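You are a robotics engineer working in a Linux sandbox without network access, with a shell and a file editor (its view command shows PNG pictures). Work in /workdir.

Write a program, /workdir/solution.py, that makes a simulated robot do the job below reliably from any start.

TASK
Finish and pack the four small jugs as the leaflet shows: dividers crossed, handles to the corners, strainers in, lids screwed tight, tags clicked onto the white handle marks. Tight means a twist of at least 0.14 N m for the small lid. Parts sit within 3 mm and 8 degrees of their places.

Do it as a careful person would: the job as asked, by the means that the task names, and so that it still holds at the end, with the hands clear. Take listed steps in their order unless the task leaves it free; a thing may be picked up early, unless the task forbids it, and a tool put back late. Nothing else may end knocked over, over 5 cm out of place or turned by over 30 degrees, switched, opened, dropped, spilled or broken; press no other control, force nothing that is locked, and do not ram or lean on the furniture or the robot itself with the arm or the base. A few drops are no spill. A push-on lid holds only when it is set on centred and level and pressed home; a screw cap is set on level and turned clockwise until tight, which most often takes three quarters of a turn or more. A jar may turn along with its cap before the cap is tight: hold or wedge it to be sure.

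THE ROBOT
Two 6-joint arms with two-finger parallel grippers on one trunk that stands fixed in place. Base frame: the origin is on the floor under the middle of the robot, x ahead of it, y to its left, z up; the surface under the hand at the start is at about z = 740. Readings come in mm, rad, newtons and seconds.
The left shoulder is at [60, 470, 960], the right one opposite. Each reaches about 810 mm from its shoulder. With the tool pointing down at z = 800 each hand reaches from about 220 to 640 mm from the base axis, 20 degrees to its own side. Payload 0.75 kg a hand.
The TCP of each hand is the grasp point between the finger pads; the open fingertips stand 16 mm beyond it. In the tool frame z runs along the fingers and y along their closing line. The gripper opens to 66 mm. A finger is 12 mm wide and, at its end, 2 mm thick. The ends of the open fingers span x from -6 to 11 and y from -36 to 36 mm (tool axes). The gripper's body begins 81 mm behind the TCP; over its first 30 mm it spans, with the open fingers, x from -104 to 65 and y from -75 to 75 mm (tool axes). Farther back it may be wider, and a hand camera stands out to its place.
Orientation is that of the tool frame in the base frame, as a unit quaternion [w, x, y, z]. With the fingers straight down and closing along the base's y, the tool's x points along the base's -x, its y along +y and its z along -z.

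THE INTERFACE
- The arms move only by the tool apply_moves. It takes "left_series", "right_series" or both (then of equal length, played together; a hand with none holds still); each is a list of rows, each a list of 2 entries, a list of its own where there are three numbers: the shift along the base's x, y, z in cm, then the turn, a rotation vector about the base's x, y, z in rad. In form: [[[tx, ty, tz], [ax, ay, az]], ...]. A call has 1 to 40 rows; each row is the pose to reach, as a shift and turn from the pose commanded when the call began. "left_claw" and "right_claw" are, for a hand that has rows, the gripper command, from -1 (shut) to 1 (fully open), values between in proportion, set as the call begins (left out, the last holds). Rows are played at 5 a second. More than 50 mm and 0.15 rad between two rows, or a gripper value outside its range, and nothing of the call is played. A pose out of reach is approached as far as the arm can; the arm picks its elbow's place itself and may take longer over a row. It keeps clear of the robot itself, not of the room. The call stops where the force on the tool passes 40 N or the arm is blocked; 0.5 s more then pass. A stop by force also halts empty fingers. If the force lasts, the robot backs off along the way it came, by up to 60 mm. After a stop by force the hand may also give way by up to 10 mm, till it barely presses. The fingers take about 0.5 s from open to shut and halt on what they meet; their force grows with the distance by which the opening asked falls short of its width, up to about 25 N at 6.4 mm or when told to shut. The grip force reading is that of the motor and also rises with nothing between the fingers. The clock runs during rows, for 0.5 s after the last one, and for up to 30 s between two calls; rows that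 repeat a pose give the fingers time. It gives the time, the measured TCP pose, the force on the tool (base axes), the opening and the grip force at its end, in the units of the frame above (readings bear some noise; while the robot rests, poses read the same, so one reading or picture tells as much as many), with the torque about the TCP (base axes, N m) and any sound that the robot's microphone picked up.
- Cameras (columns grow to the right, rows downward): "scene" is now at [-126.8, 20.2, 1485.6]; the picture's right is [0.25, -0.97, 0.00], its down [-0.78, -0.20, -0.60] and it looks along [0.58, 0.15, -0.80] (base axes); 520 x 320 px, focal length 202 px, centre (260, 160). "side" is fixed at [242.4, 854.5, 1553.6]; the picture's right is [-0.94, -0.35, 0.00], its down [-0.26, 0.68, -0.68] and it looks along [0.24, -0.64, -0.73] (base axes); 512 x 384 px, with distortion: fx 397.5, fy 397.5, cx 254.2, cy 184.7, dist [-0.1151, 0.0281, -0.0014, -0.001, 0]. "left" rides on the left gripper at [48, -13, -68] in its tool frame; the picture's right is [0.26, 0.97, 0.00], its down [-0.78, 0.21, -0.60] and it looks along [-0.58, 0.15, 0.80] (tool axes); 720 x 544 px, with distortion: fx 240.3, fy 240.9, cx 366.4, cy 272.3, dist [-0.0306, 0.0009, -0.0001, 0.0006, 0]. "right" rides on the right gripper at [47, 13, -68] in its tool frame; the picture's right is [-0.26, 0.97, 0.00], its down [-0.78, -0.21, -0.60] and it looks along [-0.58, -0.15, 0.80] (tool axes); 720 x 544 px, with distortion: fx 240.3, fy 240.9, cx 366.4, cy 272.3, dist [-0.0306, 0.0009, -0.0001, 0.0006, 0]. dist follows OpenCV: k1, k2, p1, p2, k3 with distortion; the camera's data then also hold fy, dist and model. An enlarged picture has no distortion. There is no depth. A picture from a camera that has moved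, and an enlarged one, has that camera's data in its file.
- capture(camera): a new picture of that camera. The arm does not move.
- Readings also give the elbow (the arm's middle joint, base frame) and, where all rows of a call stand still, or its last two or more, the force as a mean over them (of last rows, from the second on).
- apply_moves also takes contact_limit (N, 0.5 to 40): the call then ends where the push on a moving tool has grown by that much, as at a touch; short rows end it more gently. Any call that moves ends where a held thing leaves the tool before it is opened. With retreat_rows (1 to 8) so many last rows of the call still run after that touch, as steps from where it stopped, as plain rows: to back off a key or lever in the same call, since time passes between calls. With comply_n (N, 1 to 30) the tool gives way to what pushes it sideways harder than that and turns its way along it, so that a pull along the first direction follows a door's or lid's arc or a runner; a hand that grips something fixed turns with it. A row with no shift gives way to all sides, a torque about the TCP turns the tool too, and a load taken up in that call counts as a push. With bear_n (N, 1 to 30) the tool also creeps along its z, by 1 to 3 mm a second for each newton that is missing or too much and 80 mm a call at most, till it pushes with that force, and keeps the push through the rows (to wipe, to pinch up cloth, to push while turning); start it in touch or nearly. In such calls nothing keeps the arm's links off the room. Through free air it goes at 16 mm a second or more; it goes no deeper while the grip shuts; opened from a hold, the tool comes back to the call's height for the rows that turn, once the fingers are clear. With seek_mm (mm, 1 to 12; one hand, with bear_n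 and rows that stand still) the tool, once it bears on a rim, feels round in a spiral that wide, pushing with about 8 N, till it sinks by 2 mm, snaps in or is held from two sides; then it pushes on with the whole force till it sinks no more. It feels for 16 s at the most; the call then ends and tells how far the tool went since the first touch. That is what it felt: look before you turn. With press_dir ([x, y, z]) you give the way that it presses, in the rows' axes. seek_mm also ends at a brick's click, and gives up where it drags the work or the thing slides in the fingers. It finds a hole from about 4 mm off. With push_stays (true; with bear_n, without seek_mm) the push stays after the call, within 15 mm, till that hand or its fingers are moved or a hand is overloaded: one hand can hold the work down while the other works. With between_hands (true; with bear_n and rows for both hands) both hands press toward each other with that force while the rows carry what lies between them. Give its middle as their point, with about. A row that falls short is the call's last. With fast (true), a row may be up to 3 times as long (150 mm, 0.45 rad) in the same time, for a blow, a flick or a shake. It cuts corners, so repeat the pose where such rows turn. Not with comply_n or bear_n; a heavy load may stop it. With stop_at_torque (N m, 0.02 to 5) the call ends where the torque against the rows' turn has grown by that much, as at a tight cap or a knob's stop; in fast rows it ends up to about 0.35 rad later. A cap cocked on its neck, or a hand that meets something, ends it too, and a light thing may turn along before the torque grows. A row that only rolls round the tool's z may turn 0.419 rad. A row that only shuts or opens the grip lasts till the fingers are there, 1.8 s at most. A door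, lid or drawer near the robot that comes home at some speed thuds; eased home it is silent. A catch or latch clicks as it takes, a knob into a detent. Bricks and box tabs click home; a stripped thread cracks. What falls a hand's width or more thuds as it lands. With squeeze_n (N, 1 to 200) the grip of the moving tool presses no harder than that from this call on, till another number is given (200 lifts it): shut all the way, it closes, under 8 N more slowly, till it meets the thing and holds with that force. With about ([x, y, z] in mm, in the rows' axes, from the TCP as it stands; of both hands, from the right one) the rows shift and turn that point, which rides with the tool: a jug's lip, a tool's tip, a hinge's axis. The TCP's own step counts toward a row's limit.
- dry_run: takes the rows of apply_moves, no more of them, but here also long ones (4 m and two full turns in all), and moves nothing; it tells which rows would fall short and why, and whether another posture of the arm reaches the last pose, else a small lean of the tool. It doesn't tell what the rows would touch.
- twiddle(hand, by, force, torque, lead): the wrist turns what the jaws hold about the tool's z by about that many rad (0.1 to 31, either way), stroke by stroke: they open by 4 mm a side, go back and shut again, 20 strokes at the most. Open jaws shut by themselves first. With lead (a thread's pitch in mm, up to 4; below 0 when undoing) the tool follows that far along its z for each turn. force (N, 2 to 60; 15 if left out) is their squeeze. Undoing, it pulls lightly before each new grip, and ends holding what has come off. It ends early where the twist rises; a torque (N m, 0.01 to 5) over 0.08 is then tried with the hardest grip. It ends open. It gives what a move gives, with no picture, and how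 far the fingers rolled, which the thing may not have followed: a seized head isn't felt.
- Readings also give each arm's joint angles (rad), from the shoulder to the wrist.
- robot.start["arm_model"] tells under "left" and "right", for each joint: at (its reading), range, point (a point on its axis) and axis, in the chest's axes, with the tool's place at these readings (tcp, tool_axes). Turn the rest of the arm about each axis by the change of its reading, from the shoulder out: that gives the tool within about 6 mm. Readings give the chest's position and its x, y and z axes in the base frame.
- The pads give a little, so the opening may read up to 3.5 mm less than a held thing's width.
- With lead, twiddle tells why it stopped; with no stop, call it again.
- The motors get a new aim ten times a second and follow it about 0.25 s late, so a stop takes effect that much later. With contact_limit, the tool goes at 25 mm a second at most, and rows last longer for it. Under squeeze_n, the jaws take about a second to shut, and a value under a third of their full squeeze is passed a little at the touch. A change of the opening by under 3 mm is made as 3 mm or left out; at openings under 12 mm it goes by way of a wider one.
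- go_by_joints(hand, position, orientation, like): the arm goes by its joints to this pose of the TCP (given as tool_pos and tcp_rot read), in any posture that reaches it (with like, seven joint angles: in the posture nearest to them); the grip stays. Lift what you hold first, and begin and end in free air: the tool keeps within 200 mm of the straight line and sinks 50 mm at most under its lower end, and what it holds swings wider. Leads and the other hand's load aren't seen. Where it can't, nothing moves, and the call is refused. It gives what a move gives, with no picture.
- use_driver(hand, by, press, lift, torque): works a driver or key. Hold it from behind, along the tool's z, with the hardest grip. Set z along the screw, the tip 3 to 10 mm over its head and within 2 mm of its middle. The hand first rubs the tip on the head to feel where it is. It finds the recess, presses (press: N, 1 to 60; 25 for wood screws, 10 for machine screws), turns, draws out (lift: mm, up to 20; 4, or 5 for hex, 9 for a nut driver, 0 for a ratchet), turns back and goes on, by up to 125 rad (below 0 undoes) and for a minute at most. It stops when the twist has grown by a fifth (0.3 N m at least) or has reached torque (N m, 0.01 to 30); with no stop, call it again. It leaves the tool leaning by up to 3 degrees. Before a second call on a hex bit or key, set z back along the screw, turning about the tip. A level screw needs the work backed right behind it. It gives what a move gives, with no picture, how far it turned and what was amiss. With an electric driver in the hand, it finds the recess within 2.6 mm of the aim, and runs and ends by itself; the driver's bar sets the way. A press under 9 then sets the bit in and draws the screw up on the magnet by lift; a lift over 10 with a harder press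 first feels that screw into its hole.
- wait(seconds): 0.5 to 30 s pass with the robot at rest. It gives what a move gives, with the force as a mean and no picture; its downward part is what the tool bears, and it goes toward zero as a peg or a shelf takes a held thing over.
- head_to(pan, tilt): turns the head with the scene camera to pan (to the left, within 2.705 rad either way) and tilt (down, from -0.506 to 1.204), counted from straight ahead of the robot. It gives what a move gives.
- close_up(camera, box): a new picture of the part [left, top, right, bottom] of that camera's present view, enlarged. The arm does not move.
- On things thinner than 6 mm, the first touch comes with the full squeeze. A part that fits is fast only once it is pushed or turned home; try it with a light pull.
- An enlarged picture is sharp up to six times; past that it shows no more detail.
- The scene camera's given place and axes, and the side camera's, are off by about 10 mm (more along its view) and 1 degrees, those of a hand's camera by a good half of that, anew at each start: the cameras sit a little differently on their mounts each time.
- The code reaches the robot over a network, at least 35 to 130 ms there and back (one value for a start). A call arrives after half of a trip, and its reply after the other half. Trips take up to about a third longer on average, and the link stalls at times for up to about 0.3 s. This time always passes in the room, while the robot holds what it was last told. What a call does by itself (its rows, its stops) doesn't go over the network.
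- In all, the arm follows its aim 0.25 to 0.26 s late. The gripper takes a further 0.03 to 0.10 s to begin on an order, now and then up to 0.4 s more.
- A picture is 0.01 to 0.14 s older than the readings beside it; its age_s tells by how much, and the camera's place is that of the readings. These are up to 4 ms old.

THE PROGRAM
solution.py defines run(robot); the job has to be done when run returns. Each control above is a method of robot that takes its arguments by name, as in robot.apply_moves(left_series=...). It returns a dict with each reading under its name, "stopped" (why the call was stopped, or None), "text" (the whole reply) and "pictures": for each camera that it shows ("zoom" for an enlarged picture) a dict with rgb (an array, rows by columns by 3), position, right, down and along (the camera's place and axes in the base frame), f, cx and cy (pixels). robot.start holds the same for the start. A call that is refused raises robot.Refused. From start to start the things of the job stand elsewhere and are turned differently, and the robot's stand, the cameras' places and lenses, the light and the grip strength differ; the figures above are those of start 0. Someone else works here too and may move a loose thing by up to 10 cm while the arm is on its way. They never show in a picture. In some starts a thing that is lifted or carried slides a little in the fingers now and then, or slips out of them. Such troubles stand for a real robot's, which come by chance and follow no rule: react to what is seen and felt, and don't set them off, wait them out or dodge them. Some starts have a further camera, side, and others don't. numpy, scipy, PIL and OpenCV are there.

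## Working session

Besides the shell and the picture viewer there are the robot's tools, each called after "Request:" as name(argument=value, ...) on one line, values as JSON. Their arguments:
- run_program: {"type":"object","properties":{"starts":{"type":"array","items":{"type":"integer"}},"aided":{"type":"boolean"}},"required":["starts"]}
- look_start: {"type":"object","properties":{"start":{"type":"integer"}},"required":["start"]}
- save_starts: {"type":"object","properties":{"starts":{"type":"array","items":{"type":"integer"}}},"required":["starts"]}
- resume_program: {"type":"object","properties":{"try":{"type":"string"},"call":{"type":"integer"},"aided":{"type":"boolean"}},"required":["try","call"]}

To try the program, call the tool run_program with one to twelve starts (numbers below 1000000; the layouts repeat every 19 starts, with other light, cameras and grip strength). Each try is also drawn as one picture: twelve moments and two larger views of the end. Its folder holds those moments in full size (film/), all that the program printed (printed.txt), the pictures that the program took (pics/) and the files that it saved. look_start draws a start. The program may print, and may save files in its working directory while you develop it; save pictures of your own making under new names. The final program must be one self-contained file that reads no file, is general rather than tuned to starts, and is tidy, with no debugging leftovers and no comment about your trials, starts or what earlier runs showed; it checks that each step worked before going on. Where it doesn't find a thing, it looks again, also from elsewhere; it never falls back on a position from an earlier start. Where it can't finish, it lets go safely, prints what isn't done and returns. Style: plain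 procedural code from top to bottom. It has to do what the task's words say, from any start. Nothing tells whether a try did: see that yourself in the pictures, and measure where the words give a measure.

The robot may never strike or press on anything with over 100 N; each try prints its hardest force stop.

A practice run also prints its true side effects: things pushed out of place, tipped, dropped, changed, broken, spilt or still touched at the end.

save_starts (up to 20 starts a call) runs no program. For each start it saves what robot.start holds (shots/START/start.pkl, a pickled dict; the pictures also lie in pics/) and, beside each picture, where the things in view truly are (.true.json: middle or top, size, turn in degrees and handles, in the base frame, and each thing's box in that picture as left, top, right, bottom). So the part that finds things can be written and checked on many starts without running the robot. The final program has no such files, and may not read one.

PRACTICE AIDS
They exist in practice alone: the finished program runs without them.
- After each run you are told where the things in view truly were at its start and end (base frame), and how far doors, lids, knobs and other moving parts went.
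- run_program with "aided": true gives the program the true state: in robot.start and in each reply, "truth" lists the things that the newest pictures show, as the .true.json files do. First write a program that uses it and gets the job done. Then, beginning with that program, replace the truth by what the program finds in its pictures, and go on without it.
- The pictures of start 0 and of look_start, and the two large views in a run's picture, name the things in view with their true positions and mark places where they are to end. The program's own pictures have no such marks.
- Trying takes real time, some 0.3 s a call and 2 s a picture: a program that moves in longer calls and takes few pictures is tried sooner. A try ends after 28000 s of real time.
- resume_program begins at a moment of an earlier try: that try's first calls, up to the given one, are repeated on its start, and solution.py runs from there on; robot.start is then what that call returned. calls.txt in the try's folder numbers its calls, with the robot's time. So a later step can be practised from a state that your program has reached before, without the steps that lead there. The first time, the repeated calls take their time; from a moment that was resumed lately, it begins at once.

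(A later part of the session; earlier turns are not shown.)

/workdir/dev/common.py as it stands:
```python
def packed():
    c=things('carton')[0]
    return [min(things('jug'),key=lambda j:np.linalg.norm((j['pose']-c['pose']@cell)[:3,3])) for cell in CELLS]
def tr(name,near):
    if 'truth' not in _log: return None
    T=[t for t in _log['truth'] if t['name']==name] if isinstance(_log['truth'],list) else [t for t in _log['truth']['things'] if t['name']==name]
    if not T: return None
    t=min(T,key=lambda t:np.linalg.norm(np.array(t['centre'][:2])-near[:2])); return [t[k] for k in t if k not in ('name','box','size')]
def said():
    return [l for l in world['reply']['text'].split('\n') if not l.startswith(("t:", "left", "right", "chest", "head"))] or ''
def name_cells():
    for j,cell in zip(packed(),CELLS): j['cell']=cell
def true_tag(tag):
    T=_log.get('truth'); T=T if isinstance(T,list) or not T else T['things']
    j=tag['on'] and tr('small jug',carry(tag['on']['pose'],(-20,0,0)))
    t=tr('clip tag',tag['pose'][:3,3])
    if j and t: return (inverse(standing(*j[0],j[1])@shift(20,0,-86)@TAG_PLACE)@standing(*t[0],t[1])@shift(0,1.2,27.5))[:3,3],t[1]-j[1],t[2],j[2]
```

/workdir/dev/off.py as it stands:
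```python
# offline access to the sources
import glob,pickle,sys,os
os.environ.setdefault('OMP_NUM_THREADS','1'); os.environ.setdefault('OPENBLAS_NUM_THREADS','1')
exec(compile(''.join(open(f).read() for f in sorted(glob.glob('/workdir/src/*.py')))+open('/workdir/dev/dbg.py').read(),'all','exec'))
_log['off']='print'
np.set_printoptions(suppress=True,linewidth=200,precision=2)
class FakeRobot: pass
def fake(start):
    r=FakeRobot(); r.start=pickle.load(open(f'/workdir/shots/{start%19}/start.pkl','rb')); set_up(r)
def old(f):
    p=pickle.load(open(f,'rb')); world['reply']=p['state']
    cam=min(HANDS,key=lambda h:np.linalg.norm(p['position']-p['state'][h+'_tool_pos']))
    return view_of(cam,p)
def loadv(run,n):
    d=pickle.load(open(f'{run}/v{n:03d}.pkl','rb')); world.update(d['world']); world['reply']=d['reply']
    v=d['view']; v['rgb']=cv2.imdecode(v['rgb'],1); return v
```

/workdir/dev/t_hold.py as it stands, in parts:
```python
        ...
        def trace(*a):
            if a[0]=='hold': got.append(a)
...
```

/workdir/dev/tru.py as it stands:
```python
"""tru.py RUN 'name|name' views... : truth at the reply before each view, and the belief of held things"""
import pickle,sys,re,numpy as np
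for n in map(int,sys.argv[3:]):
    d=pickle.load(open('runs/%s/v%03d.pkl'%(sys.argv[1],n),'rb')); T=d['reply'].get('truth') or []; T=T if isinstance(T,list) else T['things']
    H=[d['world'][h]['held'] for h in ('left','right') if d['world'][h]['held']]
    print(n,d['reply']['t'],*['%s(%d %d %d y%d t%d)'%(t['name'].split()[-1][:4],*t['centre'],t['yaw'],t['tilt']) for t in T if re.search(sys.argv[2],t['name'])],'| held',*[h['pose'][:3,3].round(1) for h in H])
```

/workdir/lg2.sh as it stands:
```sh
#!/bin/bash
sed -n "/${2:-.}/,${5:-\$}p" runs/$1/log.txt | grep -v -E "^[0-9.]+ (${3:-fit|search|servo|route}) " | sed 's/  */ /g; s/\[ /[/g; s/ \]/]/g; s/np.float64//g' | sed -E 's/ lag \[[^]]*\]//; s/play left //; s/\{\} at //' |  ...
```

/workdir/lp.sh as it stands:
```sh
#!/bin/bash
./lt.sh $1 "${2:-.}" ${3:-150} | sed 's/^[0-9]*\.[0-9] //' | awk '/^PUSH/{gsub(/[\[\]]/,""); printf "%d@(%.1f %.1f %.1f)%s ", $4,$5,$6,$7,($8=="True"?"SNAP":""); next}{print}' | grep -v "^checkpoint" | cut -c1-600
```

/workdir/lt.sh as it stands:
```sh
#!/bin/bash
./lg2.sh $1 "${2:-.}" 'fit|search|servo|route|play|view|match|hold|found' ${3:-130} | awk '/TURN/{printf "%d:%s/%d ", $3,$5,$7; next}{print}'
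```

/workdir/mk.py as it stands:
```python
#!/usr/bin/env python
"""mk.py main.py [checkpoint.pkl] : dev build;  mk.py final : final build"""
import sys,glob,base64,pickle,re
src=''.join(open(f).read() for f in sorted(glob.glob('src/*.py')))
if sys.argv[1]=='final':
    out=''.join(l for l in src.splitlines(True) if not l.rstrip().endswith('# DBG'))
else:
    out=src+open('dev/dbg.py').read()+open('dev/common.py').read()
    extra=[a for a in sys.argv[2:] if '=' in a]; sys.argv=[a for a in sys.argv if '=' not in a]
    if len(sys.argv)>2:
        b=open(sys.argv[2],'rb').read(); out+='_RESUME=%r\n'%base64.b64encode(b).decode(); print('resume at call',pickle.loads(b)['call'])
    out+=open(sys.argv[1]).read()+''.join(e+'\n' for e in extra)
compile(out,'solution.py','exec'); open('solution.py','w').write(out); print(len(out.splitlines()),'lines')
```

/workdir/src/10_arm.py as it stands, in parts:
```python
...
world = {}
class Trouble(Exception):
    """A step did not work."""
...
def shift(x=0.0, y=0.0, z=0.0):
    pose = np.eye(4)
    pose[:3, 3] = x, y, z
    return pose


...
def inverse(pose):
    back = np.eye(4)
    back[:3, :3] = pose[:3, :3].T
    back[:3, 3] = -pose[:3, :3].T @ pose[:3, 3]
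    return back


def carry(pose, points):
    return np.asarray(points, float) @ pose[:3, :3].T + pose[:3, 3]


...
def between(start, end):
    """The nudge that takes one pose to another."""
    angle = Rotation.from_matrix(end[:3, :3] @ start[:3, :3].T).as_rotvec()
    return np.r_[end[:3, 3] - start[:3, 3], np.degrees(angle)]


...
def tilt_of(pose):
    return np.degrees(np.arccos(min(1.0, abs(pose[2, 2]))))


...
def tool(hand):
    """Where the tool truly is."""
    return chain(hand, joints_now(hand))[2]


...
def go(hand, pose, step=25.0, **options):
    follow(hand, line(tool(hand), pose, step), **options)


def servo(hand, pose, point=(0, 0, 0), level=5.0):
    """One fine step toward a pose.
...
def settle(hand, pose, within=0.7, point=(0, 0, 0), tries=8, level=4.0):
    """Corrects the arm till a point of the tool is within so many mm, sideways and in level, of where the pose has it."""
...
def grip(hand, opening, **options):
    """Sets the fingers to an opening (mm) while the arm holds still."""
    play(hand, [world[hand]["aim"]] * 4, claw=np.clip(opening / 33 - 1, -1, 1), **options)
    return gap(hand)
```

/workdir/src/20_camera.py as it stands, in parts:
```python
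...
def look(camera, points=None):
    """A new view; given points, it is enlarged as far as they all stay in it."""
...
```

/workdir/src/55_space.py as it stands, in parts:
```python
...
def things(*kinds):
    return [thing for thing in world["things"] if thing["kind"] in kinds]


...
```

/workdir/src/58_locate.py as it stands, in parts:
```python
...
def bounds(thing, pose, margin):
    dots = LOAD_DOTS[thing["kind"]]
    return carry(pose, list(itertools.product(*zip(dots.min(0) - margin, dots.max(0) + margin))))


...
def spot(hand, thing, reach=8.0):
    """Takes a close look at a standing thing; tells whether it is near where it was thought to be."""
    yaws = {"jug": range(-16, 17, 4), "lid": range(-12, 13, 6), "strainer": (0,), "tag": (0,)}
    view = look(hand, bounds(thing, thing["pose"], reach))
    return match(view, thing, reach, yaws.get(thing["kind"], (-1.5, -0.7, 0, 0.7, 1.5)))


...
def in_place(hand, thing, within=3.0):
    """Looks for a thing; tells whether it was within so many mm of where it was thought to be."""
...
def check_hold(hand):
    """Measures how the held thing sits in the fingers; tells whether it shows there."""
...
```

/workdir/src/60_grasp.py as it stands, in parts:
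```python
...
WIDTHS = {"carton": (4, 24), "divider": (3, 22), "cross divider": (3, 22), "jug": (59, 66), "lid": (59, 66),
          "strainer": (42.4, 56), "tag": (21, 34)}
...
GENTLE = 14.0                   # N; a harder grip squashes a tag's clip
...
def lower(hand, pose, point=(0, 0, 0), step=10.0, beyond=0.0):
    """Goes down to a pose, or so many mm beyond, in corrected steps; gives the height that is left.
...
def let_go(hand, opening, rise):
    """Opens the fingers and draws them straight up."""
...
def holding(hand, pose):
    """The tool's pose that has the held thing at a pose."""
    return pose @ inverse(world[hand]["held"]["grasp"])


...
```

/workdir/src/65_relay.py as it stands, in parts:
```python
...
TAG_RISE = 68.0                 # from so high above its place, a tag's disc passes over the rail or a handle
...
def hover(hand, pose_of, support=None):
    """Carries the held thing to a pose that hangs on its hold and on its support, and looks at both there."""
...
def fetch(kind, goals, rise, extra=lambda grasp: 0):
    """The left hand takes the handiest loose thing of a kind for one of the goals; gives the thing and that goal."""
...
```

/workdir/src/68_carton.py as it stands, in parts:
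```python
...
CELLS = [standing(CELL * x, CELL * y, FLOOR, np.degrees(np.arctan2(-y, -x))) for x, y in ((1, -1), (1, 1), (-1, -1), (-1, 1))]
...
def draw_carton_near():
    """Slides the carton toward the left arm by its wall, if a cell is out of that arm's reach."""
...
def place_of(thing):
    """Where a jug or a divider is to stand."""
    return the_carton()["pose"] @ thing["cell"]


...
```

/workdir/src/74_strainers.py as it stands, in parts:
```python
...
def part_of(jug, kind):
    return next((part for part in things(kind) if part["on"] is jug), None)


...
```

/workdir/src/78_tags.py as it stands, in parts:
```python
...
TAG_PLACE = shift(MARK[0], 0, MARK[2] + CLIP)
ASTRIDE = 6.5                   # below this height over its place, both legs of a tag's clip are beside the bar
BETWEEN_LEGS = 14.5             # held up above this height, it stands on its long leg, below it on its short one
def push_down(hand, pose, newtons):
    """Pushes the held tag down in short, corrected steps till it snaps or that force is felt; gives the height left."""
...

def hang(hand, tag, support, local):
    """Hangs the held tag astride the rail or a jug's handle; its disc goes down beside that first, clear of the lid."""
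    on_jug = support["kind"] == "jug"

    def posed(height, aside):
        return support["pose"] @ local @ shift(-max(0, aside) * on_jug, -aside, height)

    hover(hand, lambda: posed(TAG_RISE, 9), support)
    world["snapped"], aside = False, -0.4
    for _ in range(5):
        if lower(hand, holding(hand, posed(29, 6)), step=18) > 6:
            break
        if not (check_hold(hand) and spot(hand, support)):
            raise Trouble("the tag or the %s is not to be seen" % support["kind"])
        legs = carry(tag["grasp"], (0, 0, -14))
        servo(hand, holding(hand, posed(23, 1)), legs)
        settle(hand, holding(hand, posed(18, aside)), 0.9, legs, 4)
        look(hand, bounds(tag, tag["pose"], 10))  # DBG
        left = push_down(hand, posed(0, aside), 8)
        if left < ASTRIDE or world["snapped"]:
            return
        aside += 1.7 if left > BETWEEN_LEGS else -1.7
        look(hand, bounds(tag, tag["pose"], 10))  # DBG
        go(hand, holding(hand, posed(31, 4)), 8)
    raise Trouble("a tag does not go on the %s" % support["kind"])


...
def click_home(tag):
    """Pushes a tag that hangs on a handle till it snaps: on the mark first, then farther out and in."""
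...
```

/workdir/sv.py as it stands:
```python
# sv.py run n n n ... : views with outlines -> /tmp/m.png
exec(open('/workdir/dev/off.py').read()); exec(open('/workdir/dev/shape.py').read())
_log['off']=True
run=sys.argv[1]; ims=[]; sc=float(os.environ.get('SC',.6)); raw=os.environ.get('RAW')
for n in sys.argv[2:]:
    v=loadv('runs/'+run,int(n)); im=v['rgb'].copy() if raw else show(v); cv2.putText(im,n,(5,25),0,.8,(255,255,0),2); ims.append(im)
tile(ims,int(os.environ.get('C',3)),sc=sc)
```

```bash
cd /workdir && cat src/65_relay.py src/55_space.py; grep -n '"fast"\|true_tag' src/*.py dev/*.py | cut -c1-160; cat dev/full.py
```

```text
# ---------------------------------------------------------------- bringing small parts to the left hand

HANDY = 6.0                     # the highest cost of a grasp that the left hand takes without help
TAG_RISE = 68.0                 # from so high above its place, a tag's disc passes over the rail or a handle


def stages(thing):
    """Free places that both arms reach."""
    if thing["kind"] == "tag":
        rail = things("rail")[0]["pose"]
        poses = [rail @ standing(x, 0, CLIP, yaw) for x in range(-88, -31, 14) for yaw in (0, 180)]
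    else:
        poses = [standing(x, y, thing["pose"][2, 3], 0) for x in range(305, 420, 20) for y in range(-60, 41, 20)]
    others = cKDTree(np.concatenate([carry(other["pose"], DOTS[other["kind"]]) for other in world["things"]
                                     if other is not thing and other["kind"] != "rail"]))
    free = [pose for pose in poses if others.query(carry(pose, LOAD_DOTS[thing["kind"]]))[0].min() > 14]
    return sorted(free, key=lambda pose: pose[0, 3] + 2 * abs(pose[1, 3] + 25))[:12]


def hover(hand, pose_of, support=None):
    """Carries the held thing to a pose that hangs on its hold and on its support, and looks at both there."""
    for _ in range(4):
        travel(hand, within_reach(hand, holding(hand, pose_of())))
        if not check_hold(hand):
            raise Trouble("the %s is not in the hand" % world[hand]["held"]["kind"])
        if support is None or in_place(hand, support):
            return


def set_down(hand, pose):
    """Sets the held thing down at a pose: a tag on the rail, anything else on the table."""
    thing = world[hand]["held"]
    if thing["kind"] == "tag":
        rail = things("rail")[0]
        local = inverse(rail["pose"]) @ pose
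        local[2, 3], rail["pose"][2, 3] = CLIP, thing["from"][2, 3] - CLIP
        hang(hand, thing, rail, local)
        pose = rail["pose"] @ local
    else:
        hover(hand, lambda: shift(z=35) @ pose)
        foot = thing["grasp"][:3, 3]
        settle(hand, holding(hand, shift(z=28) @ pose), 3.0, foot)
        lower(hand, holding(hand, pose), foot)
    relocate(thing, shift(z=pose[2, 3] - thing["pose"][2, 3]) @ thing["pose"])
    let_go(hand, WIDTHS[thing["kind"]][1], 50)


def relay_plan(thing, stage):
    yaws, rise = ((0,), TAG_RISE + 20) if thing["kind"] == "tag" else (range(0, 360, 45), 35)
    return best_grasp("right", thing, thing["pose"], [stage @ turn("z", yaw) for yaw in yaws], rise)


def lift(hand):
    """Lifts the held thing off the table, or a tag off the rail."""
    go(hand, above(hand, tool(hand), TAG_RISE if world[hand]["held"]["kind"] == "tag" else 30), 10)


def bring_near(thing, stage):
    """The right hand sets a thing down where the left one can take it."""
    stage = pick("right", thing, lambda: relay_plan(thing, stage))
    lift("right")
    set_down("right", stage)
    in_place("right", thing)
    rest("right")


def fetch(kind, goals, rise, extra=lambda grasp: 0):
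    """The left hand takes the handiest loose thing of a kind for one of the goals; gives the thing and that goal."""
    def plan(thing, start):
        return best_grasp("left", thing, start, goals(), rise, extra)

    thing = world["left"]["held"]
    if thing:
        return thing, min(goals(), key=lambda goal: reach_cost("left", holding("left", goal), rise))
    loose = sorted((one for one in things(kind) if one["on"] is None), key=lambda one: -one["pose"][1, 3])
    cost, thing = min(((plan(one, one["pose"])[0], one) for one in loose), key=lambda option: option[0])
    trace("PLAN", kind, thing["pose"][:3, 3], float(cost))  # DBG
    if cost > HANDY:
        relays = [(plan(one, stage)[0] + 0.3 * k, one, stage) for k, one in enumerate(loose) for stage in stages(one)]
        for relayed, one, stage in sorted(relays, key=lambda option: option[0]):
            if relayed + 2 >= cost:
                break
            rest("left")
            if relay_plan(one, stage)[0] < np.inf:
                thing = one
                bring_near(thing, stage)
                break
    goal = pick("left", thing, lambda: plan(thing, thing["pose"]))
    lift("left")
    return thing, goal


# ---------------------------------------------------------------- room to move

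DOTS = {kind: dotted(solids, 4) for kind, solids in SOLIDS.items()}
LOAD_DOTS = {kind: dotted(solids, 8) for kind, solids in SOLIDS.items()}
FINGER_DOTS, BODY_DOTS = dotted(FINGER[1], 5), dotted(BODY, 12)
ROOMY = 30.0


def things(*kinds):
    return [thing for thing in world["things"] if thing["kind"] in kinds]


def rests_on(thing, support):
    return thing is not None and (thing is support or rests_on(thing["on"], support))


def other_hand(hand):
    return HANDS[1 - HANDS.index(hand)]


def hand_dots(hand, pose, opening):
    """Balls (x, y, z, radius) that make up a hand and its forearm."""
    finger = FINGER_DOTS + (0, opening / 2, 0)
    elbow, wrist = chain(hand, joints_for(hand, pose))[0][2:4]
    parts = ((carry(pose, np.r_[finger, finger * (1, -1, 1)]), 0), (carry(pose, BODY_DOTS), 3),
             (np.linspace(elbow, wrist, 12), 40))
    return np.concatenate([np.c_[dots, np.full(len(dots), radius)] for dots, radius in parts])


def obstacles(hand, *skipped):
    """What a hand has to keep clear of: the things that it doesn't hold, and the other hand."""
    dots = [carry(thing["pose"], DOTS[thing["kind"]]) for thing in world["things"]
            if not rests_on(thing, world[hand]["held"]) and not any(thing is one for one in skipped)]
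    other = other_hand(hand)
    dots.append(hand_dots(other, tool(other), gap(other))[:, :3])
    return cKDTree(np.concatenate(dots), balanced_tree=False, compact_nodes=False)


def clearance(tree, balls):
    near = tree.query(balls[:, :3], distance_upper_bound=ROOMY + 40)[0]
    return min(ROOMY, (np.minimum(near, balls[:, 2] - TABLE) - balls[:, 3]).min())


def room(hand, pose, opening, tree):
    """The clearance of a hand at a pose, along with what it holds."""
    balls, held = hand_dots(hand, pose, opening), world[hand]["held"]
    if held:
        dots = carry(pose @ held["grasp"], LOAD_DOTS[held["kind"]])
        balls = np.r_[balls, np.c_[dots, np.zeros(len(dots))]]
    return clearance(tree, balls)


def within_reach(hand, pose, inward=0.0):
    """A pose, drawn toward the shoulder as far as is needed to reach it."""
    back = -radial(bearing(hand, carry(pose, (0, 0, -HAND_LENGTH))))[0]
    for distance in np.arange(inward, inward + 200, 4):
        if leeway(hand, shift(*distance * back) @ pose) > 0:
            break
    return shift(*distance * back) @ pose


def above(hand, pose, height):
    return within_reach(hand, shift(z=height) @ pose)


def clear_above(hand, pose):
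    """A pose, raised till the hand and its load have room there."""
    tree = obstacles(hand)
    for rise in range(0, 240, 15):
        raised = above(hand, pose, rise)
        if room(hand, raised, gap(hand), tree) >= 20:
            break
    return raised


def route(hand, goal, opening):
    """Tool poses that lead to a goal up, across and down, by a short way with 20 mm of room or nearly so."""
    start, tree = tool(hand), obstacles(hand)
    ends = [(pose[:3, 3], room(hand, pose, opening, tree)) for pose in (start, goal)]
    lowest, tightest = min(start[2, 3], goal[2, 3]), min(0, leeway(hand, start), leeway(hand, goal)) - 1
    best, cheapest = None, 25.0
    for inward, rise in sorted(itertools.product((0, 60, 120), (0, 30, 60, 100, 140, 180, 220, 260, 300)), key=sum):
        legs = []
        for pose, step in ((start, 10 if world[hand]["held"] else 25), (goal, 20)):
            height = max(0, lowest + rise - pose[2, 3])
            clear = above(hand, pose, min(height, 50))
            legs.append([pose] + line(pose, clear, step) + line(clear, within_reach(hand, shift(z=height) @ pose, inward), step))
        poses = legs[0][1:] + arc(hand, legs[0][-1], legs[1][-1]) + legs[1][::-1]
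        poses = [pose for pose, then in zip(poses, poses[1:]) if np.abs(pose - then).max() > 1e-3] + [goal]
        joints = np.degrees([joints_for(hand, pose) for pose in [start] + poses])
        if np.abs(np.diff(joints, axis=0)).max() > 40 or min(leeway(hand, pose) for pose in poses) < tightest:
            continue
        cost = detour = (inward + rise) / 60
        for pose in poses[::-1]:
            if cost >= cheapest:
                break
            free = room(hand, pose, opening, tree)
            if free < min([20] + [at_end - 2 + 0.25 * np.linalg.norm(pose[:3, 3] - place) for place, at_end in ends]):
                cost = max(cost, detour + (20 - free) ** 2 / 15 if free > 2.5 else np.inf)
        if cost < cheapest:
            best, cheapest = poses, cost
            chosen = inward, rise, cost - detour  # DBG
    if best is None:
        raise Trouble("the %s hand finds no free way" % hand)
    trace("route", hand, len(best), *chosen, [round(float(free)) for _, free in ends])  # DBG
    return best


def travel(hand, goal, opening=None):
    """Takes the tool to a pose round whatever is in the way, setting the fingers' opening as it goes."""
    if opening is None:
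        follow(hand, route(hand, goal, gap(hand)))
    else:
        follow(hand, route(hand, goal, max(opening, gap(hand))), claw=opening / 33 - 1)


def rest(hand):
    if np.linalg.norm(between(tool(hand), REST[hand])[:3]) > 30:
        travel(hand, REST[hand])
src/78_tags.py:60:    tag["on"], tag["fast"] = jug, world["snapped"]
src/78_tags.py:74:        tag["fast"] = world["snapped"]
src/78_tags.py:75:        if tag["fast"]:
src/78_tags.py:82:    if sum(tag.get("fast", False) for tag in things("tag")) >= count:
src/78_tags.py:84:    tag = next((tag for tag in things("tag") if tag["on"] and not tag["fast"]), None) or hang_on_jug()
src/78_tags.py:85:    if not tag["fast"]:
src/78_tags.py:92:    trace("RESULT", "jug", between(place_of(jug), jug["pose"]), "TRUE", true_tag(tag))  # DBG
dev/common.py:13:def true_tag(tag):
import traceback as _tb
def report():
    """true state, where the aid gives it"""
    T=_log.get('truth')
    if T: trace('TRUTH',*[(t['name'][-5:],t['centre'],t['yaw'],t['tilt']) for t in (T if isinstance(T,list) else T['things'])])
def run(robot):
    d=begin(robot); to_do=steps(); first=world.get('step',_FIRST if d else 0)
    if d and 'step' not in world and first>=9:
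        name_cells()
    for t in world['things']: t.setdefault('from',t['pose'])
    for j in things('jug'):
        if 'cell' in j: j['cell']=min(CELLS,key=lambda c:np.abs(c-j['cell']).sum())
    try:
        for k,(name,*step) in enumerate(to_do):
            if k<first or k in _SKIP: continue
            if k>=_LAST: break
            trace('STEP',k,name,'real %d'%(_time.time()-_log['t0']),'cpu %d'%_time.process_time(),'MB %d'%(__import__('resource').getrusage(0).ru_maxrss/1024))
            attempt(*step); world['step']=k+1; checkpoint('s%02d'%(k+1))
        print('done',int(world['reply']['t']))
    except (Trouble,robot.Refused) as t:
        print('STOPPED at',k,name,t); trace('STOPPED',_tb.format_exc())
    except Exception:
        print('CRASH at',k,name,_tb.format_exc()[-600:]); trace('CRASH',_tb.format_exc()); return
    leave(); trace('END','real %d'%(_time.time()-_log['t0']),'cpu %d'%_time.process_time(),'MB %d'%(__import__('resource').getrusage(0).ru_maxrss/1024))
import os as _os
_FIRST,_LAST,_SKIP=13,99,()
```

```bash
cd /workdir && cat src/68_carton.py src/70_dividers.py src/72_jugs.py src/74_strainers.py
```

```text
# ---------------------------------------------------------------- the carton

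# The cells in the order of filling, farthest from the left arm first, as places in the carton.
CELLS = [standing(CELL * x, CELL * y, FLOOR, np.degrees(np.arctan2(-y, -x))) for x, y in ((1, -1), (1, 1), (-1, -1), (-1, 1))]
FARTHEST = 562.0                # from the left shoulder to a jug whose lid the upright tool reaches


def the_carton():
    return things("carton")[0]


def overreach(pose):
    """By how much a cell of the carton at this pose is too far away."""
    return max(np.linalg.norm((pose @ cell)[:2, 3] - world["left"]["shoulder"][:2]) for cell in CELLS) - FARTHEST


def pulls(carton):
    """Short, free shifts of the carton toward the left arm, the best first."""
    others = cKDTree(np.concatenate([carry(thing["pose"], DOTS[thing["kind"]]) for thing in world["things"]
                                     if not rests_on(thing, carton)]))
    walls = carry(carton["pose"], LOAD_DOTS["carton"])

    def free(way):
        return others.query(walls + way, distance_upper_bound=20)[0].min()

    options, least = [], min(6, free(0) - 1)
    for heading in radial(range(70, 220, 10)):
        for length in range(8, 170, 5):
            over, spare = overreach(shift(*length * heading) @ carton["pose"]), free(length * heading)
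            if spare < least:
                break
            if over < overreach(carton["pose"]) - 3:
                cost = length + 5 * max(0, over + 10) + 100 * (over > 0) + 60 * (length > 45) + 8 * max(0, 15 - spare)
                options.append((cost, length * heading))
    return [way for _, way in sorted(options, key=lambda option: option[0])]


def draw_carton_near():
    """Slides the carton toward the left arm by its wall, if a cell is out of that arm's reach."""
    carton = the_carton()

    def plan():
        for way in pulls(carton)[:12:3]:
            def off_centre(grasp):
                return abs(np.cross(unit(way), (carton["pose"] @ grasp)[:3, 3] - carton["pose"][:3, 3])[2]) / 15

            best = best_grasp("left", carton, carton["pose"], [shift(*way) @ carton["pose"]], 50, off_centre)
            if best[0] < np.inf:
                return best
        return np.inf, None, None

    for _ in range(2):
        if world["left"]["held"] or overreach(carton["pose"]) < -5 or plan()[0] == np.inf:
            return
        goal, height = pick("left", carton, plan), carton["pose"][2, 3]
        go("left", holding("left", goal), 6)
        relocate(carton, shift(z=height - carton["pose"][2, 3]) @ carton["pose"])
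        let_go("left", 20, 90)
        in_place("left", carton)
        trace("PULLED", between(goal, carton["pose"]), float(overreach(carton["pose"])))  # DBG


def place_of(thing):
    """Where a jug or a divider is to stand."""
    return the_carton()["pose"] @ thing["cell"]


def plan_in_carton(thing):
    return best_grasp("left", thing, thing["pose"], [place_of(thing)], WALL_TOP + 8 if thing["on"] is None else 12)


def release_in_carton(thing):
    relocate(thing, shift(z=place_of(thing)[2, 3] - thing["pose"][2, 3]) @ thing["pose"])
    thing["on"] = the_carton()
    let_go("left", WIDTHS[thing["kind"]][1], 85)


def stand(thing):
    """Lets the held jug or divider down on its place from just above it."""
    foot = thing["grasp"][:3, 3]
    servo("left", holding("left", place_of(thing) @ shift(1, 0, 10)), foot)
    settle("left", holding("left", place_of(thing) @ shift(z=5)), 0.8, foot, 10, 3.5)
    trace("LEFT", between(place_of(thing), thing["pose"]))  # DBG
    release_in_carton(thing)


def off_place(thing):
    """Looks from above at a jug or a divider in the carton; gives how far it is off, 8 degrees counting as 3 mm."""
    away = (tool("left") - thing["pose"])[:3, 3]
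    if np.hypot(*away[:2]) > 70 or away[2] < TOPS[thing["kind"]][0] + 45:
        cost, grasp, _ = plan_in_carton(thing)
        if cost == np.inf:
            raise Trouble("a %s in the carton is out of reach" % thing["kind"])
        travel("left", above("left", thing["pose"] @ grasp, 85), WIDTHS[thing["kind"]][1])
    in_place("left", the_carton())
    in_place("left", thing)
    off = inverse(place_of(thing)) @ thing["pose"]
    trace("OFF", thing["kind"], off[:3, 3], float(yaw_of(off)))  # DBG
    return max(np.hypot(*off[:2, 3]), np.hypot(*(off @ shift(-20))[:2, 3] + (20, 0)), abs(yaw_of(off)) * 3 / 8)


def centre(thing, within):
    """Measures how a jug or a divider stands in the carton, and sets it right where it is off."""
    for attempt in range(5):
        if not holder(thing):
            if off_place(thing) < within + (2.8 - within) * attempt / 4:
                return
            pick("left", thing, lambda: plan_in_carton(thing))
            go("left", above("left", tool("left"), 12), 4)
        check_hold("left")
        stand(thing)
    raise Trouble("a %s does not stay on its place" % thing["kind"])


# ---------------------------------------------------------------- dividers

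def divider_cells(divider):
    first = -90 if divider["kind"] == "divider" else 0
    return [standing(0, 0, FLOOR, first + flip) for flip in (0, 180)]


def fetch_divider(divider):
    """The right hand takes a divider by one end and passes it to the left one, which holds it near its middle."""
    meetings = [standing(340, 30, 885, yaw) for yaw in (90, -90)]

    def by_near_end(grasp):
        pads = carry(grasp, (PAD, 0, 4))
        return 0 if abs(pads[0]) > 90 and carry(divider["pose"], pads)[1] < divider["pose"][1, 3] else np.inf

    def left_plan():
        places = [the_carton()["pose"] @ cell for cell in divider_cells(divider)]
        return best_grasp("left", divider, divider["pose"], places, 110)

    if not holder(divider):
        pick("right", divider, lambda: best_grasp("right", divider, divider["pose"], meetings, 0, by_near_end))
        lift("right")
    hover("right", lambda: min(meetings, key=lambda pose: holding("right", pose)[1, 3]))
    place = pick("left", divider, left_plan)
    divider["cell"] = min(divider_cells(divider), key=lambda cell: np.abs(the_carton()["pose"] @ cell - place).sum())
    let_go("right", 24, 45)
    rest("right")


def watch_carton():
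    """The right hand's camera looks at the carton from the side, where it sees the face of the cross divider."""
    x, y = the_carton()["pose"][:2, 3]
    travel("right", clear_above("right", pointing((x - 40, y - 290, 960), 80, 25, 80)), 66)


def insert_divider(divider):
    """One lower corner goes in first and pushes its wall a little toward the left arm; then the other one follows."""
    rim = WALL_TOP - FLOOR
    end = np.sign(carry(inverse(place_of(divider)), world["left"]["shoulder"])[0])
    corner = shift(end * CARD_LENGTH)

    def posed(along, height, tilt):
        return place_of(divider) @ shift(end * along, 0, height) @ corner @ turn("y", end * tilt) @ inverse(corner)

    def past_wall():
        return (inverse(posed(0, rim - 10, 5)) @ divider["pose"] @ corner)[0, 3] - end * (INNER - 1)

    def slide_down():
        for _ in range(3):
            left = lower("left", holding("left", posed(0, 0, 0)), foot, 14, 6)
            check_hold("left")
            height = (divider["pose"] - place_of(divider))[2, 3]
            trace("LEFT", float(left), between(place_of(divider), divider["pose"]))  # DBG
            if max(left, height) < 8 and tilt_of(divider["pose"]) < 4:
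                return True
            settle("left", holding("left", posed(0, height + 3, 0)), 1.5, foot, 3)
        return False

    for _ in range(3):
        hover("left", lambda: posed(-8, rim + 25, 5), the_carton())
        foot = divider["grasp"][:3, 3]
        settle("left", holding("left", posed(-8, rim + 10, 5)), 1.2, foot)
        if lower("left", holding("left", posed(-8, rim - 10, 5)), foot) < 5:
            settle("left", holding("left", posed(7, rim - 10, 5)), 1.5, foot, 3)
            trace("PAST", float(past_wall()))  # DBG
            relocate(the_carton(), shift(*past_wall() * place_of(divider)[:3, 0]) @ the_carton()["pose"])
            if not spot("left", the_carton(), 14):
                raise Trouble("the carton is not to be seen")
            trace("PAST", float(past_wall()))  # DBG
            divider["grasp"] = divider["grasp"] @ shift(-past_wall())
            settle("left", holding("left", posed(1, rim - 10, 5)), 1.0, foot, 3)
            servo("left", holding("left", posed(1, rim - 12, 2.5)), foot)
            servo("left", holding("left", posed(1, rim - 14, 0)), foot)
            look("left")  # DBG
            if slide_down():
                release_in_carton(divider)
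                return
        go("left", above("left", tool("left"), rim + 25 - (divider["pose"] - place_of(divider))[2, 3]), 10)
    raise Trouble("a divider does not go down into the carton")


def put_divider(divider):
    if divider["on"] is None:
        if holder(divider) != "left":
            fetch_divider(divider)
        if divider["kind"] == "cross divider":
            watch_carton()
        insert_divider(divider)
    rest("right")
    centre(divider, 2.4)


# ---------------------------------------------------------------- jugs

def jug_in(cell):
    return next((jug for jug in things("jug") if jug["on"] and jug["cell"] is cell), None)


def insert_jug(cell):
    """Takes the handiest loose jug and lets it down into a cell, with its handle to the corner."""
    rim, jug = WALL_TOP - FLOOR, world["left"]["held"]
    if jug is None:
        loose = [jug for jug in things("jug") if jug["on"] is None]
        for jug in loose:
            jug["cell"] = cell
        jug = min(loose, key=lambda jug: plan_in_carton(jug)[0])
        pick("left", jug, lambda: plan_in_carton(jug))
        lift("left")
        check_hold("left")
    hover("left", lambda: place_of(jug) @ shift(3.5, 0, rim + 22), the_carton())
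    foot = jug["grasp"][:3, 3]
    settle("left", holding("left", place_of(jug) @ shift(3.5, 0, rim + 8)), 2.0, foot)
    if lower("left", holding("left", place_of(jug) @ shift(3.5, 0, 20)), foot, 16) > 12:
        raise Trouble("a jug does not go down into its cell")
    check_hold("left")
    spot("left", the_carton())
    stand(jug)


def put_jug(cell):
    if jug_in(cell) is None:
        insert_jug(cell)
    centre(jug_in(cell), 2.0)


# ---------------------------------------------------------------- strainers

def part_of(jug, kind):
    return next((part for part in things(kind) if part["on"] is jug), None)


def insert_strainer(jug):
    """The strainer's body is led into the neck; its flange is let go just over the rim."""
    strainer, goal = fetch("strainer", lambda: [jug["pose"] @ standing(0, 0, SEAT + 33, yaw) for yaw in range(0, 360, 30)], 35)
    yaw = yaw_of(inverse(jug["pose"]) @ goal)

    def posed(z):
        return jug["pose"] @ standing(0, 0, z, yaw)

    for _ in range(3):
        hover("left", lambda: posed(RIM + 14), jug)
        foot = strainer["grasp"][:3, 3]
        release = RIM + 4 - carry(inverse(strainer["grasp"]), finger_section(0))[:, 2].min()
        settle("left", holding("left", posed(NECK + 10)), 1.0, foot, level=7)
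        left = lower("left", holding("left", posed(release)), foot)
        trace("LEFT", float(left), between(posed(release), strainer["pose"]))  # DBG
        if left < 12:
            let_go("left", 52, 45)
            strainer["pose"], strainer["on"] = posed(SEAT), jug
            return
        go("left", above("left", tool("left"), 25), 8)
    raise Trouble("a strainer does not go into its jug")


def put_strainer(cell):
    jug = jug_in(cell)
    if part_of(jug, "strainer") is None:
        insert_strainer(jug)
    strainer = part_of(jug, "strainer")
    in_place("left", jug)
    seat = strainer["pose"]
    seen = spot("left", strainer)
    trace("RESULT", between(seat, strainer["pose"]), float(seen))  # DBG
    off, strainer["pose"] = between(seat, strainer["pose"]), seat
    if not seen or np.linalg.norm(off[:3]) > 4:
        raise Trouble("a strainer does not sit in its jug")
```

```bash
cd /workdir && python - <<'E'
p='src/78_tags.py'; s=open(p).read()
i=s.index('def hang(hand')
s=s[:i]+'''def click_home(hand, pose):
    """Grips the tag that hangs on a handle hard, and pushes till it snaps; where it doesn't, the grip is eased again."""
    tag = world[hand]["held"]
    grip(hand, 0, squeeze_n=200)
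    height = (tag["pose"] - pose)[2, 3]
    settle(hand, holding(hand, shift(z=height + 1) @ pose), 1.5, tag["grasp"][:3, 3], 4)
    push_down(hand, shift(z=min(0, height)) @ pose, 22)
    if not world["snapped"]:
        grip(hand, 0, squeeze_n=GENTLE)


def hang(hand, tag, support, local):
    """Hangs the held tag astride the rail, or clicks it onto a jug's handle; its disc goes down beside that first."""
    on_jug, offsets = support["kind"] == "jug", itertools.cycle((0.5, 2, -1.5))
    world["snapped"], along, aside = False, next(offsets), -0.4

    def posed(height, away):
        return support["pose"] @ local @ shift((along - max(0, away)) * on_jug, -away, height)

    hover(hand, lambda: posed(TAG_RISE, 9), support)
    for _ in range(6):
        if lower(hand, holding(hand, posed(29, 6)), step=18) > 6:
            break
        if not (check_hold(hand) and spot(hand, support)):
            raise Trouble("the tag or the %s is not to be seen" % support["kind"])
        legs = carry(tag["grasp"], (0, 0, -14))
        servo(hand, holding(hand, posed(23, 1)), legs)
        settle(hand, holding(hand, posed(18, aside)), 0.9, legs, 4)
        look(hand, bounds(tag, tag["pose"], 10))  # DBG
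        left = push_down(hand, posed(0, aside), 8)
        if left < ASTRIDE and on_jug and not world["snapped"]:
            click_home(hand, posed(0, 0))
        if world["snapped"] or (left < ASTRIDE and not on_jug):
            return
        if left < ASTRIDE:
            along = next(offsets)
        else:
            aside += 1.7 if left > BETWEEN_LEGS else -1.7
        look(hand, bounds(tag, tag["pose"], 10))  # DBG
        go(hand, shift(z=max(2, 20 - left)) @ tool(hand), 8)
        go(hand, holding(hand, posed(31, 4)), 8)
    raise Trouble("a tag does not go on the %s" % support["kind"])


def put_tag(count):
    """Clicks the handiest loose tag onto one of the jugs that have none, unless so many have one."""
    bare = [jug for jug in things("jug") if part_of(jug, "tag") is None]
    if len(CELLS) - len(bare) >= count:
        return
    draw_carton_near()
    tag, goal = fetch("tag", lambda: [jug["pose"] @ TAG_PLACE @ shift(z=12) for jug in bare], TAG_RISE - 12,
                      lambda grasp: 1.5 * (tilt_of(grasp) > 20))
    jug = min(bare, key=lambda jug: np.linalg.norm((jug["pose"] @ TAG_PLACE - goal)[:3, 3]))
    hang("left", tag, jug, TAG_PLACE)
    tag["on"] = jug
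    trace("HOME", (inverse(jug["pose"] @ TAG_PLACE) @ tag["pose"])[:3, 3])  # DBG
    let_go("left", WIDTHS["tag"][1], 50)
    tag["pose"] = jug["pose"] @ TAG_PLACE
    in_place("left", jug)
    trace("RESULT", "jug", between(place_of(jug), jug["pose"]), "TRUE", true_tag(tag))  # DBG
'''
open(p,'w').write(s)
E
python mk.py dev/full.py runs/055_start23/cp_s19.pkl '_LIMIT=9000'
```

```text
resume at call 914
2336 lines
```

Request:
resume_program(try="055_start23", call=914, aided=true)

```text
start 23: the program ran to its end; ended at 1670 s after 232 calls; force stops 0; side effects: none; picture: runs/057_start23/film.png
truly, at the start (base frame, mm): display carton middle [473.0, 220.0, 790.0], turned -90.0 degrees; card divider middle [525.0, -91.0, 785.0], turned -90.0 degrees; card divider middle [607.0, -92.0, 785.0], turned -94.0 degrees; small jug middle [337.0, 416.0, 826.0], turned -10.0 degrees; tea strainer middle [397.0, 20.0, 767.0], turned -90.0 degrees; small jug middle [336.0, 530.0, 826.0], turned 1.0 degrees; tea strainer middle [397.0, -55.0, 767.0], turned -86.0 degrees; small jug middle [528.0, 442.0, 826.0], turned -18.0 degrees; tea strainer middle [397.0, -141.0, 767.0], turned -95.0 degrees; small jug middle [554.0, 622.0, 826.0], turned 24.0 degrees; tea strainer middle [404.0, -219.0, 767.0], turned -76.0 degrees; small lid middle [311.0, 36.0, 756.0], turned 38.0 degrees; clip tag middle [460.0, -14.0, 780.0], turned -90.0 degrees; small lid middle [311.0, -52.0, 756.0], turned 32.0 degrees; clip tag middle [460.0, -68.0, 780.0], turned -90.0 degrees; small lid middle [312.0, -141.0, 756.0], turned 43.0 degrees
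truly, at the end (base frame, mm): display carton middle [461.0, 230.0, 790.0], turned -91.0 degrees; card divider middle [461.0, 231.0, 789.0], turned -91.0 degrees; card divider middle [461.0, 232.0, 789.0], turned -1.0 degrees; small jug middle [395.0, 299.0, 830.0], turned -46.0 degrees; tea strainer middle [515.0, 175.0, 876.0], turned -167.0 degrees; small jug middle [393.0, 163.0, 830.0], turned 45.0 degrees; tea strainer middle [517.0, 284.0, 876.0], turned -133.0 degrees; small jug middle [529.0, 160.0, 830.0], turned 133.0 degrees; tea strainer middle [407.0, 177.0, 876.0], turned 162.0 degrees; small jug middle [531.0, 299.0, 830.0], turned -135.0 degrees; tea strainer middle [409.0, 285.0, 876.0], turned -92.0 degrees; small lid middle [522.0, 290.0, 920.0], turned -136.0 degrees; clip tag middle [373.0, 322.0, 889.0], turned -46.0 degrees; small lid middle [520.0, 170.0, 920.0], turned 134.0 degrees; clip tag middle [371.0, 140.0, 889.0], turned 44.0 degrees; small lid middle [403.0, 172.0, 920.0], turned 44.0 degrees
done 1666
```

```bash
cd /workdir && ./lp.sh 057_start23 'STEP 19' | grep -E "@|RESULT|HOME|OFF" | cut -c1-700
```

```text
1@(0.2 -0.5 16.5) 1@(0.2 0.6 11.2) 2@(2.0 0.6 9.0) 2@(-1.1 0.5 4.1) 2@(-0.2 -0.4 0.7) 8@(0.2 -0.6 -1.1) PICK left tag 5.76 [6.6 0. 5.59] lean 16.00 yaw 180.00
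2@(0.6 0.6 15.0) 3@(1.3 0.8 11.5) 2@(0.2 -0.2 6.7) 2@(0.2 -0.2 3.6) 3@(-0.1 -0.3 -0.3) 7@(-1.3 0.9 -0.5) 10@(-3.2 0.9 -1.1) 3@(-0.1 0.8 0.6) 6@(-1.6 0.8 0.0) 10@(-1.1 0.3 0.0) 9@(-0.9 -0.1 -0.0) 9@(-0.1 -0.2 -0.1) 13@(-2.0 0.3 -0.2) 14@(-0.5 0.0 -1.0)SNAP HOME [-0.04 0.33 -1.65]
RESULT jug [1.13 1.09 0. 0. -0. -0.2] TRUE (array([122.73045528, -125.7395729 , 0.4]), 84.0, 0, 0)
1@(-0.5 0.4 12.3) 1@(-0.9 0.2 9.7) 2@(1.8 -0.1 6.7) 2@(1.1 0.2 3.6) 3@(0.0 0.2 0.1) 7@(1.0 -0.6 -0.0) 11@(1.1 -0.6 -0.7) PICK left tag 6.62 [0.02 -0. 7.48] lean 16.00 yaw -0.00
1@(-0.0 -0.3 15.2) 1@(-0.2 0.6 13.6) -1@(-0.4 -0.8 12.0) 0@(-0.5 0.3 10.9) 0@(0.7 1.0 5.1) 0@(0.1 0.3 1.2) 2@(-0.5 -0.2 -2.0) 4@(-0.2 -0.1 -2.2) 5@(-0.4 0.1 -2.4) 7@(-2.0 -0.1 -2.4) 12@(-1.9 -0.5 -2.5) 12@(-2.1 0.1 1.6) 11@(-1.2 0.1 1.4) 11@(-1.6 0.2 1.3)SNAP HOME [-1.81 1.41 -1.59]
RESULT jug [-0.63 -0.86 0. 0. -0. -1.24] TRUE (array([129.15518822, 129.31350563, 0.4]), -89.0, 0, 0)
OFF jug [-0.59 0.58 0.15] -1.41
OFF jug [-1.23 0.07 0.24] 0.14
OFF jug [0.66 2.02 0.] 0.34
OFF jug [3.32 9.78 0.17] 4.74
OFF jug [0.11 -0.48 -0.] -0.20
OFF jug [2.58 -0.88 0.06] -5.46
OFF jug [0.14 0.63 0.05] -0.07
```

```bash
cd /workdir && ./lg2.sh 057_start23 'STEP 23' 'fit|search|servo|route|play' 150 | head -30; python dev/tru.py 057_start23 'jug|carton' $(grep -A40 'STEP 23' runs/057_start23/log.txt | grep -m2 ' view ' | awk '{print $3}')
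```

```text
1579.1 STEP 23 last look at jug 3 real 710 cpu 17 MB 123
1587.0 view 234 left
1587.0 match carton [465.81 231.55 741.68] -0.71 0.02 by [0.17 0.37 -0.01 0.01 -0.01 -0.07] found 0.93 0.93
1587.0 view 235 left
1587.0 match jug [410.41 180.32 745.68] 44.64 0.19 by [0.57 0.72 0.05 0.09 -0.17 0.46] found 0.81 0.81
1587.0 OFF jug [0.66 2.02 0.] 0.34
1587.0 PICK left jug 1.63 [3.42 0. 158.3] lean 0.00 yaw 180.00
1595.2 view 236 left
1595.2 match jug [409.83 179.21 745.85] 44.45 0.05 by [-0.58 -1.11 0.16 -0.01 -0.05 -0.19] found 0.80 0.80
1597.1 view 237 left
1597.1 match jug [409.66 179.4 745.67] 44.45 0.03 by [-0.16 0.19 -0.17 -0. -0.03 0.] found 0.79 0.79
1603.4 AT jug [0.07 -0.15 -0.19 -0.12 -0.19 0.03]
1606.5 view 238 left
1606.5 hold jug pose [410.25 180.77 755.57] 44.45 tilt 0.43 found 0.82
1610.9 LEFT [-0.79 0.04 5.99 -0.15 0.09 0.01]
1615.4 view 239 left
1615.4 match carton [465.61 231.02 741.78] -0.67 0.06 by [-0.2 -0.53 0.1 0.04 -0.04 0.03] found 0.98 0.98
1615.4 view 240 left
1615.4 match jug [406.73 187.17 745.95] 49.06 0.08 by [-3.67 9.28 0.17 0.04 -0.07 4.72] found 0.82 0.82
1615.4 OFF jug [3.32 9.78 0.17] 4.74
1615.4 PICK left jug 3.50 [3.42 0. 158.3] lean 0.00 yaw 180.00
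1618.2 view 241 left
1618.2 match jug [406.75 187.04 745.88] 49.13 0.04 by [0.02 -0.12 -0.07 -0. -0.04 0.06] found 0.81 0.81
1620.1 view 242 left
1620.1 match jug [406.83 187.23 745.7] 49.07 0.02 by [0.08 0.19 -0.18 0.01 -0.02 -0.05] found 0.79 0.79
1626.5 AT jug [-0.27 -0.14 -0.22 -0. -0. -0.04]
1629.6 view 243 left
1629.6 hold jug pose [405.22 188.45 753.03] 49.17 tilt 0.35 found 0.84
1634.2 LEFT [0.25 -0.6 4.63 0.3 0.27 -0.1]
1638.7 view 244 left
234 1587.0 cart(461 230 790 y-91 t0) jug(397 298 830 y-51 t0) jug(392 164 830 y45 t0) jug(529 160 830 y133 t0) jug(531 299 830 y-135 t0) | held
235 1587.0 cart(461 230 790 y-91 t0) jug(397 298 830 y-51 t0) jug(392 164 830 y45 t0) jug(529 160 830 y133 t0) jug(531 299 830 y-135 t0) | held
```

```bash
cd /workdir && ./lg2.sh 057_start23 '^1603.4' 'fit|search|servo|route' 170 '/^1616/' | head -30; python dev/tru.py 057_start23 'jug' 238 240 243 245; SC=0.6 python sv.py 057_start23 237 238 240
```

```text
1603.4 3 [412.18 181.65 903.79] F [0.6, -1.3, 3.0] M [0.1, 0.14, 0.0] gap 66.00 0.00 
1603.4 AT jug [0.07 -0.15 -0.19 -0.12 -0.19 0.03]
1604.9 4 {'squeeze_n': 200, 'left_claw': (-1.0)} at [412.18 181.63 903.54] F [-2.3, 1.6, 3.4] M [-0.27, -0.12, 0.05] gap 60.00 33.00 
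1606.5 5 [412.32 181.8 913.47] F [4.9, -2.3, -5.9] M [0.13, 0.05, 0.04] gap 60.00 32.70 
1606.5 view 238 left
1606.5 hold jug pose [410.25 180.77 755.57] 44.45 tilt 0.43 found 0.82
1607.8 2 [413.08 181.06 914.62] F [1.9, -0.6, -5.5] M [0.18, 0.11, 0.0] gap 60.00 33.20 
1609.0 3 [414.41 180.88 911.31] F [2.8, -2.1, -0.5] M [0.16, 0.07, -0.01] gap 60.00 33.00 
1609.9 2 [412.54 181.64 909.8] F [-4.8, 4.6, -3.9] M [-0.06, -0.19, 0.0] gap 60.00 32.50 
1610.9 2 [413.26 181.3 909.69] F [-2.7, 0.6, -1.3] M [0.06, 0.19, 0.02] gap 60.00 32.70 
1610.9 LEFT [-0.79 0.04 5.99 -0.15 0.09 0.01]
1612.4 4 {'left_claw': (1.0)} at [413.82 180.78 909.53] F [1.1, -0.1, 1.3] M [0.06, 0.18, 0.0] gap 66.00 0.10 
1615.4 12 [416.25 179.16 999.04] F [1.6, -1.0, -5.0] M [-0.08, -0.18, 0.01] gap 66.00 0.10 
1615.4 view 239 left
1615.4 match carton [465.61 231.02 741.78] -0.67 0.06 by [-0.2 -0.53 0.1 0.04 -0.04 0.03] found 0.98 0.98
1615.4 view 240 left
1615.4 match jug [406.73 187.17 745.95] 49.06 0.08 by [-3.67 9.28 0.17 0.04 -0.07 4.72] found 0.82 0.82
1615.4 OFF jug [3.32 9.78 0.17] 4.74
1615.4 PICK left jug 3.50 [3.42 0. 158.3] lean 0.00 yaw 180.00
1618.2 3 {'left_claw': 1.0} at [408.83 189.79 989.25] F [7.5, -6.5, 0.7] M [0.18, 0.13, 0.0] gap 66.00 0.00 
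1618.2 view 241 left
1618.2 match jug [406.75 187.04 745.88] 49.13 0.04 by [0.02 -0.12 -0.07 -0. -0.04 0.06] found 0.81 0.81
1620.1 4 [408.27 190.57 954.31] F [0.2, -0.3, 2.4] M [0.16, 0.14, -0.02] gap 66.00 0.20 
1620.1 view 242 left
1620.1 match jug [406.83 187.23 745.7] 49.07 0.02 by [0.08 0.19 -0.18 0.01 -0.02 -0.05] found 0.79 0.79
1621.9 3 [409.26 190.37 943.19] F [1.5, -1.1, 2.3] M [0.16, 0.1, -0.03] gap 66.00 0.00 
1623.0 3 [409.99 189.87 933.96] F [0.5, -0.8, 2.2] M [0.07, 0.16, 0.0] gap 66.00 0.10 
1624.2 3 [409.42 190.85 924.06] F [0.6, -0.4, 2.6] M [0.07, 0.19, 0.02] gap 66.00 0.00 
1625.3 3 [409.11 189.41 914.28] F [1.1, -0.5, 2.6] M [0.16, 0.13, -0.02] gap 66.00 0.10 
1626.5 3 [408.81 189.68 903.78] F [0.4, -0.3, 3.0] M [0.19, 0.12, -0.06] gap 66.00 0.00 
238 1606.5 jug(397 298 830 y-51 t0) jug(392 165 840 y45 t1) jug(529 160 830 y133 t0) jug(531 299 830 y-135 t0) | held [409.2 180.4 755.6]
240 1615.4 jug(397 298 830 y-51 t0) jug(390 171 830 y49 t0) jug(529 160 830 y133 t0) jug(531 299 830 y-135 t0) | held
243 1629.6 jug(397 298 830 y-51 t0) jug(388 172 838 y49 t1) jug(529 160 830 y133 t0) jug(531 299 830 y-135 t0) | held [404.2 188.5 753.2]
245 1638.7 jug(397 298 830 y-51 t0) jug(393 163 830 y45 t0) jug(529 160 830 y133 t0) jug(531 299 830 y-135 t0) | held
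```

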